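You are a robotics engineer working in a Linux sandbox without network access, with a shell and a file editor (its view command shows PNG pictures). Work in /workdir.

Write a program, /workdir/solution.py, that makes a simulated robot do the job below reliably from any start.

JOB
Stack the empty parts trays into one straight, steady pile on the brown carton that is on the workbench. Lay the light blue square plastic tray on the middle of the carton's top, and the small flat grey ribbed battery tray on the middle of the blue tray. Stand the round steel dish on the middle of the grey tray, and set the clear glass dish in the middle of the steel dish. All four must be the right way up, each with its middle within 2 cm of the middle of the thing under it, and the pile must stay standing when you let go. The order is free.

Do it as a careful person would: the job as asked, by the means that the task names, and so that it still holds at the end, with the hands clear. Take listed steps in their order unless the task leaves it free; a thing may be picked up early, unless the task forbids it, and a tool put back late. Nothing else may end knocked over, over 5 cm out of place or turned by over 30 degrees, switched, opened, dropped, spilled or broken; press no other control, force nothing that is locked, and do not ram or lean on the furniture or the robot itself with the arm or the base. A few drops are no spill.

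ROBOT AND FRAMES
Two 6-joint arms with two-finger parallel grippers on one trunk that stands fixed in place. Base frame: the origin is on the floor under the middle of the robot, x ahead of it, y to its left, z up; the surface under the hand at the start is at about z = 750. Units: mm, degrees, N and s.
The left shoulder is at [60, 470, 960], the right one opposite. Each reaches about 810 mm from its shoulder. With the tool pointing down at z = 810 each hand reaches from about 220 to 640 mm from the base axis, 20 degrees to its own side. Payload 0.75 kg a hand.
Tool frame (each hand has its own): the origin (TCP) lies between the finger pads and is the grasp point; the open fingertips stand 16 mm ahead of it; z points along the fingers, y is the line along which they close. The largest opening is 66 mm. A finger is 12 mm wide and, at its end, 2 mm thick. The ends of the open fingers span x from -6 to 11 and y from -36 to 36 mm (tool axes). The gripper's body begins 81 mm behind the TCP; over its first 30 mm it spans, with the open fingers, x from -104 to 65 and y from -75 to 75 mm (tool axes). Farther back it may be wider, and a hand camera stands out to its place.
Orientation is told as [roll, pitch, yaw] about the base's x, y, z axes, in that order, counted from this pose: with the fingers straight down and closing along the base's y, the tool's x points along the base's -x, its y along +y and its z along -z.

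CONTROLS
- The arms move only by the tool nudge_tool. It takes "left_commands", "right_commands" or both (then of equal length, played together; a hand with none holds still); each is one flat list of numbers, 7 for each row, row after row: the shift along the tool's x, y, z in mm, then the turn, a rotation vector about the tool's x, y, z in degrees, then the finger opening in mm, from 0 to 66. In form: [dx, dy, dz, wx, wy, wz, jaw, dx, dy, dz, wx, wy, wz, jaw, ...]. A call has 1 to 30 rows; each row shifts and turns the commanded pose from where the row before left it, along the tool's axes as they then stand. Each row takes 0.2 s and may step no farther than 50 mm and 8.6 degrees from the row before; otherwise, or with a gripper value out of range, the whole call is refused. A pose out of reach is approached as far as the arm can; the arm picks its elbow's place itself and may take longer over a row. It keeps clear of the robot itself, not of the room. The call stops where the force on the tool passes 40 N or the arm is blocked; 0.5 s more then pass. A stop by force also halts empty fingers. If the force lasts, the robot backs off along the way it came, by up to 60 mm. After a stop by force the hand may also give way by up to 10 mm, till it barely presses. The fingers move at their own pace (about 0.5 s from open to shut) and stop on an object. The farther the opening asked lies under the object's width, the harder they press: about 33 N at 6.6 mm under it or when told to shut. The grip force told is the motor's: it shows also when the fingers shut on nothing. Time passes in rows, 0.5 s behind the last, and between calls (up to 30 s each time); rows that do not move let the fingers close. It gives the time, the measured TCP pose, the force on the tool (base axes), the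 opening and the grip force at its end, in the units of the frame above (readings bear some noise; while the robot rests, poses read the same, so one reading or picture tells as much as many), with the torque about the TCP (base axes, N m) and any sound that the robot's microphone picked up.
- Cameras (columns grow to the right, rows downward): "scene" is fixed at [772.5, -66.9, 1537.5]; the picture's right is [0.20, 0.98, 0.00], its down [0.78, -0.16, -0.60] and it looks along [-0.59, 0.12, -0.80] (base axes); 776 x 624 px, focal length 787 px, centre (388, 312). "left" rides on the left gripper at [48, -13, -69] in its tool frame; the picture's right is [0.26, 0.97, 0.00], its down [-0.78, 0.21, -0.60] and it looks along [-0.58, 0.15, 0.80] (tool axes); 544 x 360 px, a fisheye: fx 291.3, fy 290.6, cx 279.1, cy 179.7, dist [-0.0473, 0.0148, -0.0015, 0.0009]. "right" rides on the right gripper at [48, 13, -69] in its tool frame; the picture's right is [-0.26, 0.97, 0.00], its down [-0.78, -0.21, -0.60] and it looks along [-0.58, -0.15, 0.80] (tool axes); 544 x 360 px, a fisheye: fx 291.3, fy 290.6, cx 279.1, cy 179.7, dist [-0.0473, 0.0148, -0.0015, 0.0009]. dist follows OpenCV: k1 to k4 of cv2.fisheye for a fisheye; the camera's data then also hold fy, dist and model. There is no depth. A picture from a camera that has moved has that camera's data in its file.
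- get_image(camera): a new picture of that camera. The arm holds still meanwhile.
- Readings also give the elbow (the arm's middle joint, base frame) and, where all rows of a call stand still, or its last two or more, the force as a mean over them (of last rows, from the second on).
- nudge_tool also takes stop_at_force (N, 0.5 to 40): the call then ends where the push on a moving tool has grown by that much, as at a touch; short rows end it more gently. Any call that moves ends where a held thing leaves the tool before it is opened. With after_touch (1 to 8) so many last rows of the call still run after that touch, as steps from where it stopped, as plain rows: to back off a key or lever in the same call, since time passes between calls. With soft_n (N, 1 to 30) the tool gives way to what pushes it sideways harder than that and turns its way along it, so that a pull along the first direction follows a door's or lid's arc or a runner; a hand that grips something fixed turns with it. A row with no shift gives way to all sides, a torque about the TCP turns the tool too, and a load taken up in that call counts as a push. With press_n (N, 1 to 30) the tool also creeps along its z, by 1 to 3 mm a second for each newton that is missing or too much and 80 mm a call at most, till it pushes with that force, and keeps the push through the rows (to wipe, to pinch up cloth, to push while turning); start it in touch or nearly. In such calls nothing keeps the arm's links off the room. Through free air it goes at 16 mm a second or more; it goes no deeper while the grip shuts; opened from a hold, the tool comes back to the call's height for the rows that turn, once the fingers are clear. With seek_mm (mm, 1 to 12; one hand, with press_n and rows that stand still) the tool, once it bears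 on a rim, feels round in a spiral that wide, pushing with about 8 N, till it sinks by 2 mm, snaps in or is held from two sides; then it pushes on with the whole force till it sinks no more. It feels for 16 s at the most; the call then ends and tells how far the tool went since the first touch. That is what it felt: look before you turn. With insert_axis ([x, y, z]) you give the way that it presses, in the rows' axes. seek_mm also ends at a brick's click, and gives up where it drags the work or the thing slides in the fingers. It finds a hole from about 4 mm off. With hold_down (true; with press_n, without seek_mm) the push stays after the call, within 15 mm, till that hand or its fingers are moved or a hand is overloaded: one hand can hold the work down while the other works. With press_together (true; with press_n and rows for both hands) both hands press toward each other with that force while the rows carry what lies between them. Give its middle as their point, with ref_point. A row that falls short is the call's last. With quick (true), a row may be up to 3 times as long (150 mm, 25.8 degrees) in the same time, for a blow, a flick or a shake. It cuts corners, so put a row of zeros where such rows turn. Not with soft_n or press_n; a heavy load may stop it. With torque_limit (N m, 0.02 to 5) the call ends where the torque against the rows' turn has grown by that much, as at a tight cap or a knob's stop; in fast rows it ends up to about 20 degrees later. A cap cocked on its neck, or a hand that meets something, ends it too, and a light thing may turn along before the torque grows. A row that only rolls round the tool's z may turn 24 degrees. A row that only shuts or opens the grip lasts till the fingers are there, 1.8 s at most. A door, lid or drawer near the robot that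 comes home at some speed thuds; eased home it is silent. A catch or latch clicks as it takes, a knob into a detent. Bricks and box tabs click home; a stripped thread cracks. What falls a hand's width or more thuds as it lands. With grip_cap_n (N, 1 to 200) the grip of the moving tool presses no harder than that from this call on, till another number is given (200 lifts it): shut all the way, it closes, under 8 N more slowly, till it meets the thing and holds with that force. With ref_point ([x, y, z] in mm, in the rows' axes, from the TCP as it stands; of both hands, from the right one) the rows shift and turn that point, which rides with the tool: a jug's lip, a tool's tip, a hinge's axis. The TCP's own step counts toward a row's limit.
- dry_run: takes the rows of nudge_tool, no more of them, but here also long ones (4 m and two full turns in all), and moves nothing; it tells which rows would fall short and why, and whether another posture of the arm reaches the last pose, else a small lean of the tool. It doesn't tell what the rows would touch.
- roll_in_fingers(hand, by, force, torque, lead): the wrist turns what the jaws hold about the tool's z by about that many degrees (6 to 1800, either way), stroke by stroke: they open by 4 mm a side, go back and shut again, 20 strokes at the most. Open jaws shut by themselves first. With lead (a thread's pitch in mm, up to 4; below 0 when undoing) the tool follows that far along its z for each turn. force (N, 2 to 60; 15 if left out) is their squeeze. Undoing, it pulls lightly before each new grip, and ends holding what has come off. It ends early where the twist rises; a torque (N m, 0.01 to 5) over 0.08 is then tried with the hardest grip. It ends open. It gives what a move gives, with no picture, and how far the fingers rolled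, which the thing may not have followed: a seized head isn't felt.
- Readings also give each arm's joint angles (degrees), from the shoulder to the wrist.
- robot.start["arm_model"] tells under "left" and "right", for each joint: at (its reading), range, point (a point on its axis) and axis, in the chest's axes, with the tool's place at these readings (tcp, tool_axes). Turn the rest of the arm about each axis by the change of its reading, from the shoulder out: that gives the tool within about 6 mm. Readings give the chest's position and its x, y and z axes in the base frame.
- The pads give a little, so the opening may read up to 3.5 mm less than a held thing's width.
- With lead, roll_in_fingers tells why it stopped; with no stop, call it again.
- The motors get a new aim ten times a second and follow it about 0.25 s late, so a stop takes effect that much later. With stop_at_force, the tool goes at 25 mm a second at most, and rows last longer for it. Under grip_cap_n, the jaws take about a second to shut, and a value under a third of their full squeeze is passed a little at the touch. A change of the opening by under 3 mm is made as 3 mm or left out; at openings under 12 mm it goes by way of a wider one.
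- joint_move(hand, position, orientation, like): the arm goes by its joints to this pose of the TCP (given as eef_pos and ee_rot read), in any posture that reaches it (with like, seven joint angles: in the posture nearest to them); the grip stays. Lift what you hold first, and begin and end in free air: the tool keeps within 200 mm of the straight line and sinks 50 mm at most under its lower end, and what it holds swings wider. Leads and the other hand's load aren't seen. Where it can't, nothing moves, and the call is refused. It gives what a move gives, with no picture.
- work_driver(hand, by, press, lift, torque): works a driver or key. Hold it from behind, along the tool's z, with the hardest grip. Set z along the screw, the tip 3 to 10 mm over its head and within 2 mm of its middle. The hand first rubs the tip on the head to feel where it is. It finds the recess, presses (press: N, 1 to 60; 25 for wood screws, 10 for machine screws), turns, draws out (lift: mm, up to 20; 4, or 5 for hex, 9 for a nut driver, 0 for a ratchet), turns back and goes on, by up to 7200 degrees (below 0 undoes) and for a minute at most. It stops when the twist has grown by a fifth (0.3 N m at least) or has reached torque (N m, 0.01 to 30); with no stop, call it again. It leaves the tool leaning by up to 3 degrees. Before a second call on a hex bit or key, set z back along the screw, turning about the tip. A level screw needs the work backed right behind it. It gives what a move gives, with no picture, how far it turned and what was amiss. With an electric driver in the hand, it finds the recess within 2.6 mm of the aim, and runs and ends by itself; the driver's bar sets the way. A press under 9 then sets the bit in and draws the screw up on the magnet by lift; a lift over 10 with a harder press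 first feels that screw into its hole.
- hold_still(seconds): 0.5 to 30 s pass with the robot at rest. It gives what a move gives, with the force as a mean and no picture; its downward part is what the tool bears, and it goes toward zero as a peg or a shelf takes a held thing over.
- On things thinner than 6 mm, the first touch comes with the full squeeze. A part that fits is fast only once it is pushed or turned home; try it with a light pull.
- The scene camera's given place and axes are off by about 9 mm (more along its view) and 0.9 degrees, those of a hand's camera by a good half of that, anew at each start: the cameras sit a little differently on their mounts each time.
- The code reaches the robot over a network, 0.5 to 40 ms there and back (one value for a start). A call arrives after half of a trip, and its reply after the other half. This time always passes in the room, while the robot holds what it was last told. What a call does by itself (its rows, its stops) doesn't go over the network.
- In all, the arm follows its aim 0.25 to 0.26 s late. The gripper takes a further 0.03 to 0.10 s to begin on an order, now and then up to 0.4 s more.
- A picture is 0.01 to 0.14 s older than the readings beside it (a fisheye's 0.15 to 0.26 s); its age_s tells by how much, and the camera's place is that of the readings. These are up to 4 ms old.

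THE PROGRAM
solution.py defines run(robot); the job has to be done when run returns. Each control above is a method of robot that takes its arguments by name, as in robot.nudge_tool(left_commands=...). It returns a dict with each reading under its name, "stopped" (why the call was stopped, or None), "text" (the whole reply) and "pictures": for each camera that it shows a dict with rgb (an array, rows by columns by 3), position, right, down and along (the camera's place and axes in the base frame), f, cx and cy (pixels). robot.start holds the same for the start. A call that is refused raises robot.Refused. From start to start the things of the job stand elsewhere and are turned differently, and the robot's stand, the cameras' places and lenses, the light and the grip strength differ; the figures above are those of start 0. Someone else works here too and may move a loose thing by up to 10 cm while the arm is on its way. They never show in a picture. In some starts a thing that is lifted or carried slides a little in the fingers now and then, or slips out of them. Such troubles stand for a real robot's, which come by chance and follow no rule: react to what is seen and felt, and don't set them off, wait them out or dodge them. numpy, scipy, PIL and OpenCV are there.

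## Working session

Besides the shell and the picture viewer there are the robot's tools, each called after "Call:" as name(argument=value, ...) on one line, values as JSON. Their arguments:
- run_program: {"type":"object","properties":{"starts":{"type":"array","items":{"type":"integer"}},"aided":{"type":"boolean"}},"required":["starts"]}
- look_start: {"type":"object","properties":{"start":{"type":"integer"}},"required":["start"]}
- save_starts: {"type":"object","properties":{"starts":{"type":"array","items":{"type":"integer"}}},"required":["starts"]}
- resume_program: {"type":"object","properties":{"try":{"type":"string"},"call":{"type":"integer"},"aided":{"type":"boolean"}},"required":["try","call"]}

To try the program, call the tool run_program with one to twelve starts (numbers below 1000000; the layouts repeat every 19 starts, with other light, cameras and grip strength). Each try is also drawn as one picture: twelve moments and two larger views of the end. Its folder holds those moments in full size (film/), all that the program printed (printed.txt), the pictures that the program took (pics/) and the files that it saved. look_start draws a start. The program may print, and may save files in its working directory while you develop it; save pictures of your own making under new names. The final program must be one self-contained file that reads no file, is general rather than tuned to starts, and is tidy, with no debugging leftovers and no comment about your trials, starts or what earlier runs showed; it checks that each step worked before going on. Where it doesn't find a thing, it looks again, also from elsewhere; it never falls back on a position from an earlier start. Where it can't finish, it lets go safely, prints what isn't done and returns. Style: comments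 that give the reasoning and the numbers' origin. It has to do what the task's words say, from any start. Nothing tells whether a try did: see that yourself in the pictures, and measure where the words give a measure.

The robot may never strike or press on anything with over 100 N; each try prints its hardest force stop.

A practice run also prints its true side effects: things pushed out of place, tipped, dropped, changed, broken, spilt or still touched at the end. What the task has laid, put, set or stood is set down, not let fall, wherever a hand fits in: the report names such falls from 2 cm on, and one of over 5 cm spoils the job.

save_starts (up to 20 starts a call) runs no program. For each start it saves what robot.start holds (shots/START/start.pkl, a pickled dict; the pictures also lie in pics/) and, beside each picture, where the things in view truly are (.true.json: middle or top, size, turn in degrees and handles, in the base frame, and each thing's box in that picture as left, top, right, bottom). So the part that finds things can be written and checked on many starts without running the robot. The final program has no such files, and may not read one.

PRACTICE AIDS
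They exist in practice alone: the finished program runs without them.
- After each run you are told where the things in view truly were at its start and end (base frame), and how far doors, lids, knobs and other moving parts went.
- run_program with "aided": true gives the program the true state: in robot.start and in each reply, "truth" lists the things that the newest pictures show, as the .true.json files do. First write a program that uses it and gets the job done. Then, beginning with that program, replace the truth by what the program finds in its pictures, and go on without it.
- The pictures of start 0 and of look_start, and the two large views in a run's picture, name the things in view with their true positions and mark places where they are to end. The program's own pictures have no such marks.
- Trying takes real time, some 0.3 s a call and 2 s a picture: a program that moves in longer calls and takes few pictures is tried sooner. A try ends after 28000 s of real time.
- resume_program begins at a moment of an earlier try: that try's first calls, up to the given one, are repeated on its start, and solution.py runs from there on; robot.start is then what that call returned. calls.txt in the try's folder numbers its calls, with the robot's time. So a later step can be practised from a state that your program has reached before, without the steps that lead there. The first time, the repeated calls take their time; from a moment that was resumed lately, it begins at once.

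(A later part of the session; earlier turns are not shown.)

View /workdir/pics/a.png

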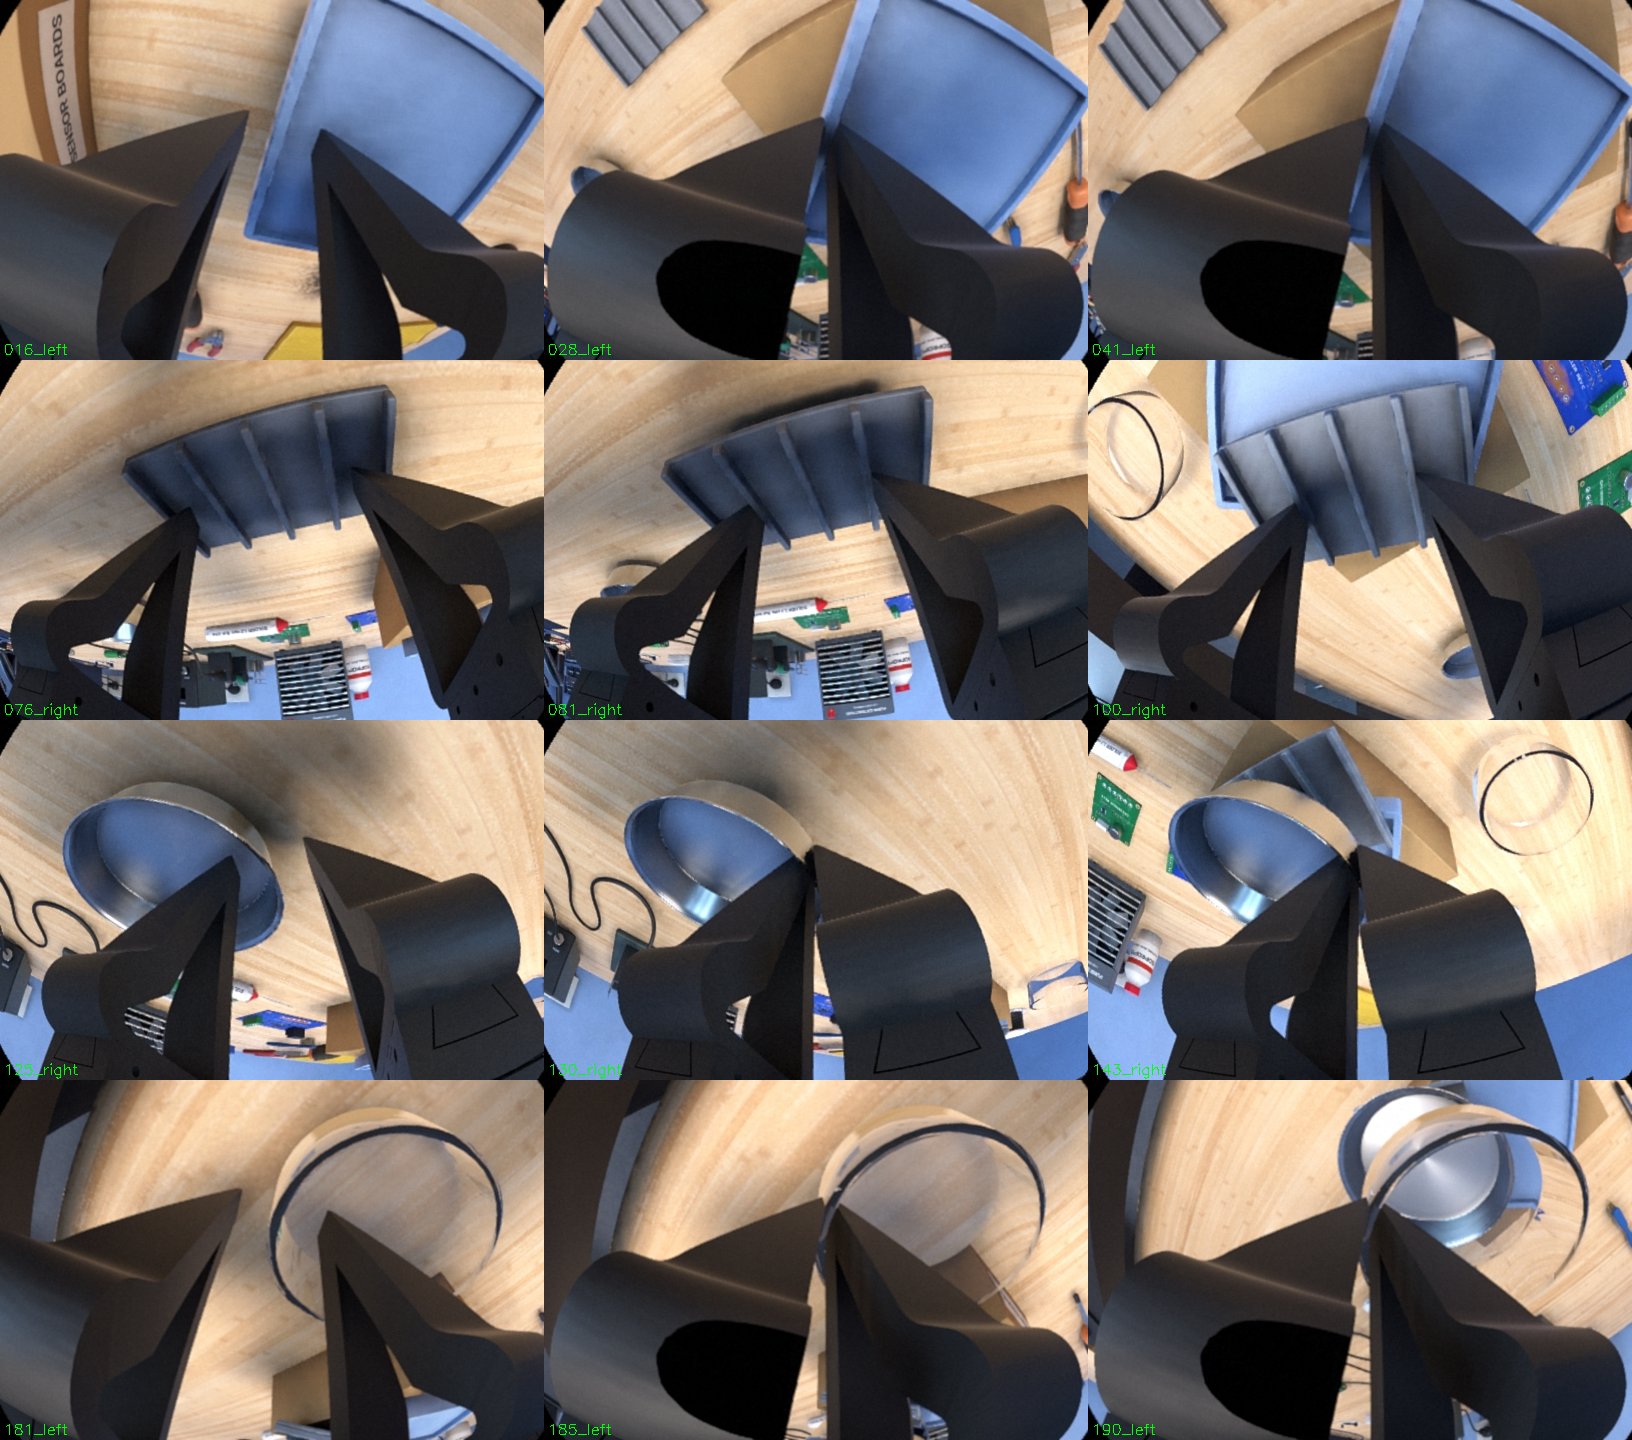

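```bash
cd /workdir; ls; ls src dev runs; cat src/10_vision.py
```

```text
crops.py
dev
pics
runs
shots
solution.py
src
start0
dev:
base0.py
core.py
dims.py
exp1.py
fingerfit.py
kin0.py
mont.py
mounts.pkl
surv.pkl
surv.py
surv2.py
t1.py
zoom.py

runs:
002_start6
003_start0
003_start14
003_start7
004_start0

src:
10_vision.py
20_arm.py
import itertools
import numpy as np, cv2
from scipy.spatial.transform import Rotation as Rot

BENCH = 750.0
UP = np.array([0.0, 0.0, 1.0])
DOWN_POSE = np.diag([-1.0, 1.0, -1.0])


def turn(vector):
    return Rot.from_rotvec(vector, degrees=True).as_matrix()


def turn_of(R):
    return Rot.from_matrix(R).as_rotvec(degrees=True)


def wrap(angle, period=360):
    return (angle + period / 2) % period - period / 2


class Pose:
    def __init__(self, R, p):
        self.R, self.p = np.array(R, float), np.array(p, float)

    def __matmul__(self, other):
        return Pose(self.R @ other.R, self.R @ other.p + self.p)

    def __call__(self, points):
        return np.asarray(points) @ self.R.T + self.p

    def inv(self):
        return Pose(self.R.T, -self.R.T @ self.p)

    def moved(self, step):
        """Shifted by step[:3] and turned about its own origin by step[3:], in outer axes."""
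        return Pose(turn(step[3:]) @ self.R if len(step) > 3 else self.R, self.p + step[:3])

    def minus(self, other):
        return np.r_[self.p - other.p, turn_of(self.R @ other.R.T)]

    @property
    def yaw(self):
        return np.degrees(np.arctan2(self.R[1, 0] - self.R[0, 1], self.R[0, 0] + self.R[1, 1]))

    @property
    def tilt(self):
        return np.degrees(np.arccos(np.clip(self.R[2, 2], -1, 1)))


def level(x, y, z, yaw=0):
    return Pose(turn([0, 0, yaw]), [x, y, z])


class View:
    def __init__(self, picture, camera=None):
        self.rgb = cv2.GaussianBlur(picture['rgb'].astype(np.float32) + 16, (0, 0), 0.7)
        self.camera = camera or camera_of(picture)
        self.f = np.array([picture['f'], picture.get('fy', picture['f'])])
        self.c = np.array([picture['cx'], picture['cy']])
        self.dist = picture['dist'] if picture.get('model') == 'fisheye' else None
        self.hidden = np.zeros(self.rgb.shape[:2], np.uint8)

    def project(self, points):
        q = (points - self.camera.p) @ self.camera.R
        if self.dist is None:
            return self.c + self.f * q[..., :2] / np.maximum(q[..., 2:], 1)
        r = np.hypot(q[..., :1], q[..., 1:2]) + 1e-9
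        a = np.arctan2(r, q[..., 2:])
        return self.c + self.f * q[..., :2] / r * a * np.polyval([*self.dist[::-1], 1], a * a)

    def colours(self, px):
        px = px.astype(np.float32)
        return cv2.remap(self.rgb, px[..., 0], px[..., 1], cv2.INTER_LINEAR, borderMode=cv2.BORDER_REPLICATE)

    def free(self, px):
        h, w = self.hidden.shape
        ij = np.round(px).astype(int)
        inner = np.clip(ij, 3, [w - 4, h - 4])
        return (ij == inner).all(-1) & (self.hidden[inner[..., 1], inner[..., 0]] == 0)

    def without(self, *bodies, margin=3):
        """A copy in which whatever lies behind these convex point sets is left out."""
        view = copy.copy(self)
        view.hidden = self.hidden.copy()
        for points in bodies:
            hull = cv2.convexHull(np.clip(self.project(points), -3000, 3000).astype(np.int32))
            cv2.fillConvexPoly(view.hidden, hull, 1)
            cv2.polylines(view.hidden, [hull], True, 1, 2 * margin + 1)
        return view

import copy

def camera_of(picture):
    axes = np.column_stack([picture['right'], picture['down'], picture['along']])
    return Pose(Rot.from_matrix(axes).as_matrix(), picture['position'])


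ANY, BLUER, WARMER, DARKER, LINE = range(5)


def segment(a, b, look, step=3):
    a, b = np.array(a, float), np.array(b, float)
    length = np.linalg.norm(b - a)
    n = max(2, round(length / step))
    points = a + (b - a) * ((np.arange(n) + 1) / (n + 1))[:, None]
    return np.column_stack([points, np.tile((b - a) / length, (n, 1)), np.full(n, look)])


def circle(radius, z, look, n=90):
    a = np.arange(n) * 2 * np.pi / n
    c, s, one = np.cos(a), np.sin(a), np.ones(n)
    return np.column_stack([radius * c, radius * s, z * one, -s, c, 0 * one, look * one])


def box_edges(eye, hx, hy, height, outline, crease=None):
    corners = [(hx, -hy), (hx, hy), (-hx, hy), (-hx, -hy)]
    seen = [eye[0] > hx, eye[1] > hy, eye[0] < -hx, eye[1] < -hy]
    edges = []
    for i in range(4):
        a, b = corners[i], corners[(i + 1) % 4]
        z = 0 if seen[i] else height
        edges.append(segment((*a, z), (*b, z), outline))
        if seen[i] and crease is not None:
            edges.append(segment((*a, height), (*b, height), crease))
        if seen[i] != seen[i - 1]:
            edges.append(segment((*a, 0), (*a, height), outline))
    return np.vstack(edges)


def carton_edges(eye, piled=False):
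    return box_edges(eye, 55, 75, 50, ANY, ANY)


def blue_edges(eye, piled=False):
    return box_edges(eye, 51.8, 44.8, 13.8, BLUER)


def grey_edges(eye, piled=False):
    look = ANY if piled else BLUER
    edges = []
    for s in (1, -1):
        z = 0 if s * eye[1] > 42 else 8
        edges.append(segment((-32, 42 * s, z), (32, 42 * s, z), look))
        z = 0 if s * eye[0] > 32 else 3
        edges.append(segment((32 * s, -42, z), (32 * s, 42, z), look))
    return np.vstack(edges)


def steel_edges(eye, piled=False):
    return circle(45, 25, ANY if piled else BLUER)


def glass_edges(eye, piled=False):
    return circle(40.5, 32, LINE)


def edge_peaks(view, px, normal, look, reach):
    k = np.arange(-reach - 4, reach + 4.1, 0.5)
    at = px[:, None] + k[None, :, None] * normal[:, None]
    profile = view.colours(at)
    slope = ((profile[:, 2:] - profile[:, :-2]) / cv2.blur(profile, (21, 1))[:, 1:-1])[:, 6:-6]
    bluer = slope[..., 2] - slope[..., 0]
    light = np.log(profile.mean(2))
    left, right = light[:, :-14], light[:, 14:]
    line = (np.minimum(left, right) + (left + right) / 2) / 2 - light[:, 7:-7]
    response = np.choose(look.astype(int)[:, None], [
        np.sqrt((slope ** 2).mean(2) + bluer ** 2), 1.5 * bluer, -1.5 * bluer, -slope.mean(2), 0.5 * line])
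    a, b, c = response[:, :-2], response[:, 1:-1], response[:, 2:]
    peak = (b > a) & (b >= c) & (b > 0) & view.free(at[:, 8:-8])
    where = k[8:-8] + 0.25 * (a - c) / np.minimum(a - 2 * b + c, -1e-6) * peak
    return where, peak * b ** 2 / (b ** 2 + 0.06 ** 2)


class Fit:
    def __init__(self, pose, score, seen, weight):
        self.pose, self.score, self.seen, self.weight = pose, score, seen, weight


def fit(view, edges, pose, sigma, reaches=(12, 6, 3, 2), expected=None):
    expected = expected or pose
    prior = np.diag(1 / np.array(sigma, float) ** 2)
    for reach in reaches:
        model = edges(pose.inv()(view.camera.p))
        centre = view.project(pose(model[:, :3].mean(0)))
        free = view.free(view.project(pose(model[:, :3])))
        if free.sum() < 10:
            return Fit(pose, 0, 0, prior)
        points, along, look = pose(model[free, :3]), model[free, 3:6] @ pose.R.T, model[free, 6]
        px = view.project(points)
        normal = (view.project(points + 0.1 * along) - px)[:, ::-1] * [1, -1]
        normal /= np.linalg.norm(normal, axis=1, keepdims=True) + 1e-9
        normal *= np.where(((centre - px) * normal).sum(1, keepdims=True) < 0, -1, 1)
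        where, strength = edge_peaks(view, px, normal, look, reach)
        by_shift = np.column_stack([((view.project(points + 0.1 * e) - px) * normal).sum(1) * 10 for e in np.eye(3)])
        J = np.hstack([by_shift, np.radians(np.cross(points - pose.p, by_shift))])
        pull = prior @ expected.minus(pose)
        step = np.zeros(6)
        for spread in reach * np.linspace(0.6, 0.35, 8):
            w = strength ** 2 * np.exp(-0.5 * ((where - (J @ step)[:, None]) / spread) ** 2)
            total = w.sum(1)
            trust = total / (total + 0.15) / (spread + 0.8) ** 2
            weight = J.T @ (J * trust[:, None]) + prior
            step = np.linalg.solve(weight, J.T @ (trust * (w * where).sum(1) / (total + 1e-9)) + pull)
        pose = pose.moved(step)
    hit = (strength * np.exp(-0.5 * (where - (J @ step)[:, None]) ** 2)).max(1)
    return Fit(pose, hit.mean(), free.mean(), weight)
```

```bash
cd /workdir; cat src/20_arm.py; cat dev/exp1.py; tail -5 solution.py; cat dev/t1.py
```

```text
MOUNT = {side: Pose(Rot.from_matrix(np.transpose([[0.256 * s, 0.967, 0], [-0.775, 0.205 * s, -0.598],
                                                   [-0.578, 0.153 * s, 0.802]])).as_matrix(), [47.5, -12.7 * s, -69.3])
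         for side, s in (('left', 1), ('right', -1))}
TIP_NEAR, TIP_FAR, TIP_BACK = (8.5, 0, 15.3), (-1.4, 0, 15.3), (8.5, 1.7, 15.3)
BACK_EDGE, FAR_EDGE = (14.3, 14.8, -14), (-15.4, 3.9, -24)
FINGER_WEDGE = [TIP_NEAR, TIP_FAR, TIP_BACK, BACK_EDGE, FAR_EDGE, (18, 25, -34), (16, 2, -34), (-28, 6, -60)]
FINGER_ROOT = [(x, y, z) for x, z in ((22, -31), (29, -40), (28, -56), (0, -60)) for y in (1, 14, 27)]


def on_finger(points, opening, side):
    return (np.array(points, float) + [0, opening / 2, 0]) * [1, side, 1]


class Arm:
    JOINTS = [0, 1, 3, 4, 5, 6]
    LAG = np.array([[-0.15, -1.8, -0.5, 0.05, -0.3, -0.3], [0.15, 0.6, 0.5, 0.3, 0.2, 0.15]])

    def __init__(self, robot, side):
        self.robot, self.side = robot, side
        model = robot.start['arm_model'][side]
        chest = Pose(np.transpose(robot.start['chest axes']), robot.start['chest position'])
        self.home = np.array(model['at'])[self.JOINTS]
        self.limits = np.array(model['range'])[self.JOINTS]
        self.points = chest(np.array(model['point'])[self.JOINTS])
        self.axes = np.array(model['axis'])[self.JOINTS] @ chest.R.T
        self.axes /= np.linalg.norm(self.axes, axis=1, keepdims=True)
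        self.home_tool = chest @ Pose(Rot.from_matrix(np.transpose(model['tool_axes'])).as_matrix(), model['tcp'])
        self.shoulder = self.points[1]
        self.mount = MOUNT[side]
        self.lag = self.LAG.copy()
        self.bias = np.zeros(6)
        _, J = self.forward(self.home)
        self.bias_cov = np.linalg.inv(np.diag(1 / np.array([1.5, 1.5, 1.5, 3, 2, 3.5]) ** 2) + J[:3].T @ J[:3] / 6 ** 2)
        self.q = self.home
        self.read(robot.start)
        self.command = self.forward(self.q)[0]
        self.jaw = 66

    def forward(self, q):
        so_far, points, axes = Pose(np.eye(3), np.zeros(3)), [], []
        for point, axis, angle in zip(self.points, self.axes, q - self.home):
            points.append(so_far(point))
            axes.append(so_far.R @ axis)
            R = turn(axis * angle)
            so_far = so_far @ Pose(R, point - R @ point)
        tool = so_far @ self.home_tool
        return tool, np.hstack([np.radians(np.cross(axes, tool.p - points)), axes]).T

    def inverse(self, pose, q):
        for _ in range(30):
            tool, J = self.forward(q)
            error = pose.minus(tool)
            if np.abs(error).max() < 0.01:
                break
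            step = np.linalg.solve(J.T @ J + 0.01 * np.eye(6), J.T @ error)
            q = q + step * min(1, 15 / np.abs(step).max())
        return q

    def read(self, reply):
        angles = reply[self.side + '_ee_rot']
        read = Pose(Rot.from_euler('xyz', angles, degrees=True).as_matrix() @ DOWN_POSE, reply[self.side + '_eef_pos'])
        self.q = self.inverse(read, np.array(reply[self.side + '_joint angles'])[self.JOINTS])
        self.opening = reply[self.side + '_width']
        self.reply = reply

    @property
    def tool(self):
        return self.forward(self.q + self.bias)[0]

    def send(self, pose, jaw=None, speed=120, rest=1, **options):
        self.jaw = self.jaw if jaw is None else jaw
        shift, spin = pose.p - self.command.p, turn_of(self.command.R.T @ pose.R)
        n = int(max(1, np.ceil(np.linalg.norm(shift) / (0.2 * speed)), np.ceil(np.linalg.norm(spin) / 6)))
        rows = [[*(self.command.R @ turn(spin * i / n)).T @ shift / n, *spin / n, self.jaw] for i in range(n)]
        rows += [[0] * 6 + [self.jaw]] * rest
        for i in range(0, len(rows), 30):
            flat = [float(v) for row in rows[i:i + 30] for v in row]
            reply = self.robot.nudge_tool(**{self.side + '_commands': flat}, **options)
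            self.read(reply)
            if reply['stopped']:
                self.command = self.forward(self.q)[0]
                return False
        self.command = pose
        return True

    def move(self, pose, jaw=None, speed=120, within=None, learn=True):
        goal = self.inverse(pose, self.q + self.bias) - self.bias
        for _ in range(4 if within else 1):
            way, joints = (goal > self.q).astype(int), np.arange(6)
            moves = np.abs(goal - self.q) > [0.04, 0.05, 0.08, 0.15, 0.15, 0.3]
            aim = np.where(moves, goal + self.lag[way, joints], self.inverse(self.command, self.q))
            if not self.send(self.forward(aim)[0], jaw, speed):
                return False
            if learn:
                lag = np.clip(aim - self.q, self.LAG[way, joints] - 0.9, self.LAG[way, joints] + 0.9)
                self.lag[way[moves], joints[moves]] = lag[moves]
            if within and np.linalg.norm(self.tool.p - pose.p) < within:
                break
        return True

    def grip(self, jaw, **options):
        return self.send(self.command, jaw, rest=3, **options)

    def look(self):
        picture = self.robot.get_image(camera=self.side)['pictures'][self.side]
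        self.q = self.inverse(camera_of(picture) @ MOUNT[self.side].inv(), self.q)
        tool = self.tool
        return View(picture, tool @ self.mount).without(*(
            tool(on_finger(part, self.opening, s)) for part in (FINGER_WEDGE, FINGER_ROOT) for s in (1, -1)))

    def calibrate_camera(self, picture):
        def edges(eye):
            lines = (TIP_BACK, BACK_EDGE), (TIP_NEAR, TIP_FAR), (TIP_FAR, FAR_EDGE)
            return np.vstack([segment(*on_finger(line, self.opening, s), ANY, 1.5) for line in lines for s in (1, -1)])
        view = View(picture, MOUNT[self.side])
        fits = [fit(view, edges, level(*start), [6, 6, 6, 0.4, 0.4, 0.4], (24, 12, 6, 3, 2), level(0, 0, 0))
                for start in itertools.product((-6, 6), repeat=3)]
        best = max(fits, key=lambda f: f.score)
        self.mount = best.pose.inv() @ MOUNT[self.side]
        return best

    def learn_level(self, found, z):
        tool, J = self.forward(self.q + self.bias)
        H = np.vstack([J[2] + np.radians(np.cross(J[3:].T, found.pose.p - tool.p))[:, 2], J[3], J[4]])
        error = level(*found.pose.p[:2], z, found.pose.yaw).minus(found.pose)[2:5]
        noise = np.linalg.inv(found.weight)[2:5, 2:5] * 2 + np.diag([2.0, 0.4, 0.4]) ** 2
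        gain = self.bias_cov @ H.T @ np.linalg.inv(H @ self.bias_cov @ H.T + noise)
        self.bias = self.bias + gain @ error
        self.bias_cov = self.bias_cov - gain @ H @ self.bias_cov
        return self.tool @ tool.inv() @ found.pose

import pickle
np.set_printoptions(precision=1,suppress=True,linewidth=200)
LOGF=open('log.txt','w'); SHOTS=[]
def log(*a): print(*a,file=LOGF,flush=True)
NAME={'blue':'board holder','grey':'battery tray','steel':'steel parts dish','glass':'glass dish','carton':'sensor board carton'}
EDG={'blue':blue_edges,'grey':grey_edges,'steel':steel_edges,'glass':glass_edges,'carton':carton_edges}
HT={'blue':14,'grey':8,'steel':25,'glass':32,'carton':50}
# offset of wall, slope, tip height, depth, open
GR={'blue':(43,0,8,5,22),'grey':(0,0,2,5,60),'steel':(42.5,9,9,16,26),'glass':(40.5,0,24,8,26)}
def grasp(n,lean,s,yaw):
    off,slope,tip,depth,op=GR[n]
    R=turn([s*slope,0,0])@turn([0,-lean,0])@DOWN_POSE
    p=np.array([0,-s*off,0.])-R@[3.5,0,15.3-depth/2]; p[2]=tip-min((R@TIP_NEAR)[2],(R@TIP_FAR)[2])
    return level(0,0,0,yaw)@Pose(R,p)
def tr(robot,n,cam='scene'):
    o=robot.get_image(camera=cam); return {k:[t for t in o['truth'] if t['name']==v] for k,v in NAME.items()}[n][0]
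def trs(A,n):
    t=[t for t in A.reply['truth'] if t['name']==NAME[n]][0]; return t
def tpose(t,n): return level(t['centre'][0],t['centre'][1],t['centre'][2]-HT[n]/2,t['yaw'])
def show(A,n,tag):
    t=trs(A,n); log('  ',tag,'t',A.reply['t'],'tool',A.tool.p,'w',A.opening,A.reply[A.side+'_finger_force'],'F',A.reply[A.side+'_ft_force'],'truth',t['centre'],t['yaw'],'tilt',t['tilt'],t['foot_top_z'],A.reply['stopped'])
def see(A,n,pose,tag,learn=True,sig=(15,15,6,2,2,5)):
    v=A.look(); f=fit(v,EDG[n],pose,sig,(20,12,6,3,2)); SHOTS.append((tag,n,v.camera,A.tool,A.opening,f.pose,A.reply['truth']))
    q=A.learn_level(f,pose.p[2]) if learn and f.score>.5 else f.pose
    log('  see',tag,'%.2f %.2f'%(f.score,f.seen),f.pose.minus(pose),'->',q.minus(pose),'bias',A.bias); return q
def run(robot):
    AR={s:Arm(robot,s) for s in('left','right')}
    for s,A in AR.items(): A.calibrate_camera(robot.start['pictures'][s])
    def park(A):
        sg=1 if A.side=='left' else -1
        A.move(Pose(A.tool.R,[*A.tool.p[:2],max(A.tool.p[2],940)]),66); A.move(Pose(DOWN_POSE,[330,sg*400,960]),speed=200)
    park(AR['right']); park(AR['left'])
    under='carton'; rest={'blue':50,'grey':9,'steel':8,'glass':8}
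    for n,side,lean in PLAN:
        A=AR[side]; s=1 if side=='left' else -1
        t=trs(A,n); P=tpose(t,n); P=level(*P.p[:2],790 if n=='blue' else 750,0)
        U=tpose(trs(A,under),under); d=U.p-A.shoulder; az=np.degrees(np.arctan2(d[1],d[0]))
        gy=0 if n in('blue','grey') else az
        G=grasp(n,lean,s,gy); log(n,side,lean)
        A.move(Pose(G.R,(P@G).p*[1,1,0]+[0,0,940]),66)
        A.move(Pose(G.R,P.p-G.R[:,2]*110)); q=see(A,n,P,'far'); P=level(*q.p[:2],P.p[2],q.yaw)
        A.move((P@G).moved([0,0,40]),within=3); q=see(A,n,P,'mid'); P=level(*q.p,q.yaw)
        A.move((P@G).moved([0,0,12+GR[n][3]]),GR[n][4],within=1.5); q=see(A,n,P,'near'); P=level(*q.p,q.yaw)
        A.move((P@G).moved([0,0,3+GR[n][3]]),speed=40,within=1); log('  err',A.tool.minus(P@G))
        A.move((P@G).moved([0,0,-2 if n in('blue','grey') else 0]),speed=30,learn=False); log('  err',A.tool.minus(P@G)); show(A,n,'down')
        A.look()
        A.grip(0 if n!='grey' else 30); show(A,n,'shut'); log('  err',A.tool.minus(P@G)); hold=A.tool.inv()@P
        A.look()
        A.move(A.tool.moved([0,0,25]),speed=40); show(A,n,'up')
        q=see(A,n,A.tool@hold,'held',False,(4,4,4,5,5,5)); hold=A.tool.inv()@q
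        A.move(A.tool.moved([0,0,U.p[2]+HT[under]+30-q.p[2]]),speed=60); show(A,n,'up2')
        U=tpose(trs(A,under),under); yaw={'blue':-45,'grey':U.yaw+90+wrap(az-U.yaw-90,180) }.get(n,0)
        goal=level(*U.p[:2],U.p[2]+rest[n],yaw)
        Rt=(level(0,0,0,yaw)@G).R
        def at(h): 
            return Pose(Rt,goal.p+[0,0,h]-Rt@hold.p)
        h0=HT[under]-rest[n]
        A.move(at(h0+30),speed=80,within=3); show(A,n,'over'); see(A,n,A.tool@hold,'over',False,(4,4,4,5,5,5)); robot.get_image(camera='scene')
        for h in (15,6):
            goal.p[:2]+=U.p[:2]-np.array(trs(A,n)['centre'][:2])+((A.tool@hold).p-goal.p)[:2]
            A.move(at(h0+h),speed=40,within=1); show(A,n,'h%d'%h); A.look()
        goal.p[:2]+=U.p[:2]-np.array(trs(A,n)['centre'][:2])+((A.tool@hold).p-goal.p)[:2]
        for h in ([-3] if n!='glass' else [12,8,4,0,-4]):
            A.move(at(h),speed=30,learn=False); show(A,n,'set %d'%h); log('  err',A.tool.minus(at(h)))
        A.look()
        A.grip(16 if n!='grey' else 56); show(A,n,'open'); A.look()
        A.move(A.tool.moved([0,0,30]),speed=40); show(A,n,'left'); A.look()
        A.move(Pose(A.tool.R,goal.p-A.tool.R[:,2]*110),66); A.look()
        park(A); robot.get_image(camera='scene'); under=n
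    pickle.dump([(a,b,(c.R,c.p),(d.R,d.p),e,(f.R,f.p),g) for a,b,c,d,e,f,g in SHOTS],open('shots.pkl','wb'))
        A.move(A.tool.moved([0,0,30]),speed=40); show(A,n,'left'); A.look()
        A.move(Pose(A.tool.R,goal.p-A.tool.R[:,2]*110),66); A.look()
        park(A); robot.get_image(camera='scene'); under=n
    pickle.dump([(a,b,(c.R,c.p),(d.R,d.p),e,(f.R,f.p),g) for a,b,c,d,e,f,g in SHOTS],open('shots.pkl','wb'))
PLAN=[('blue','left',5),('grey','right',25),('steel','right',15),('glass','left',5)]
import sys,pickle; 
exec(open('src/10_vision.py').read()+open('src/20_arm.py').read())
np.set_printoptions(precision=1,suppress=True,linewidth=200)
M=pickle.load(open('dev/mounts.pkl','rb'))
class Rb: pass
for s in range(19):
    r=Rb(); r.start=pickle.load(open(f'shots/{s}/start.pkl','rb')); o=''
    for side in('left','right'):
        a=Arm(r,side); b=a.calibrate_camera(r.start['pictures'][side]); o+=' %.2f %s'%(b.score,a.mount.p-MOUNT[side].p-M[s,side][:3])
    print(s,o)
print(np.sqrt(np.diag(a.bias_cov)))
```

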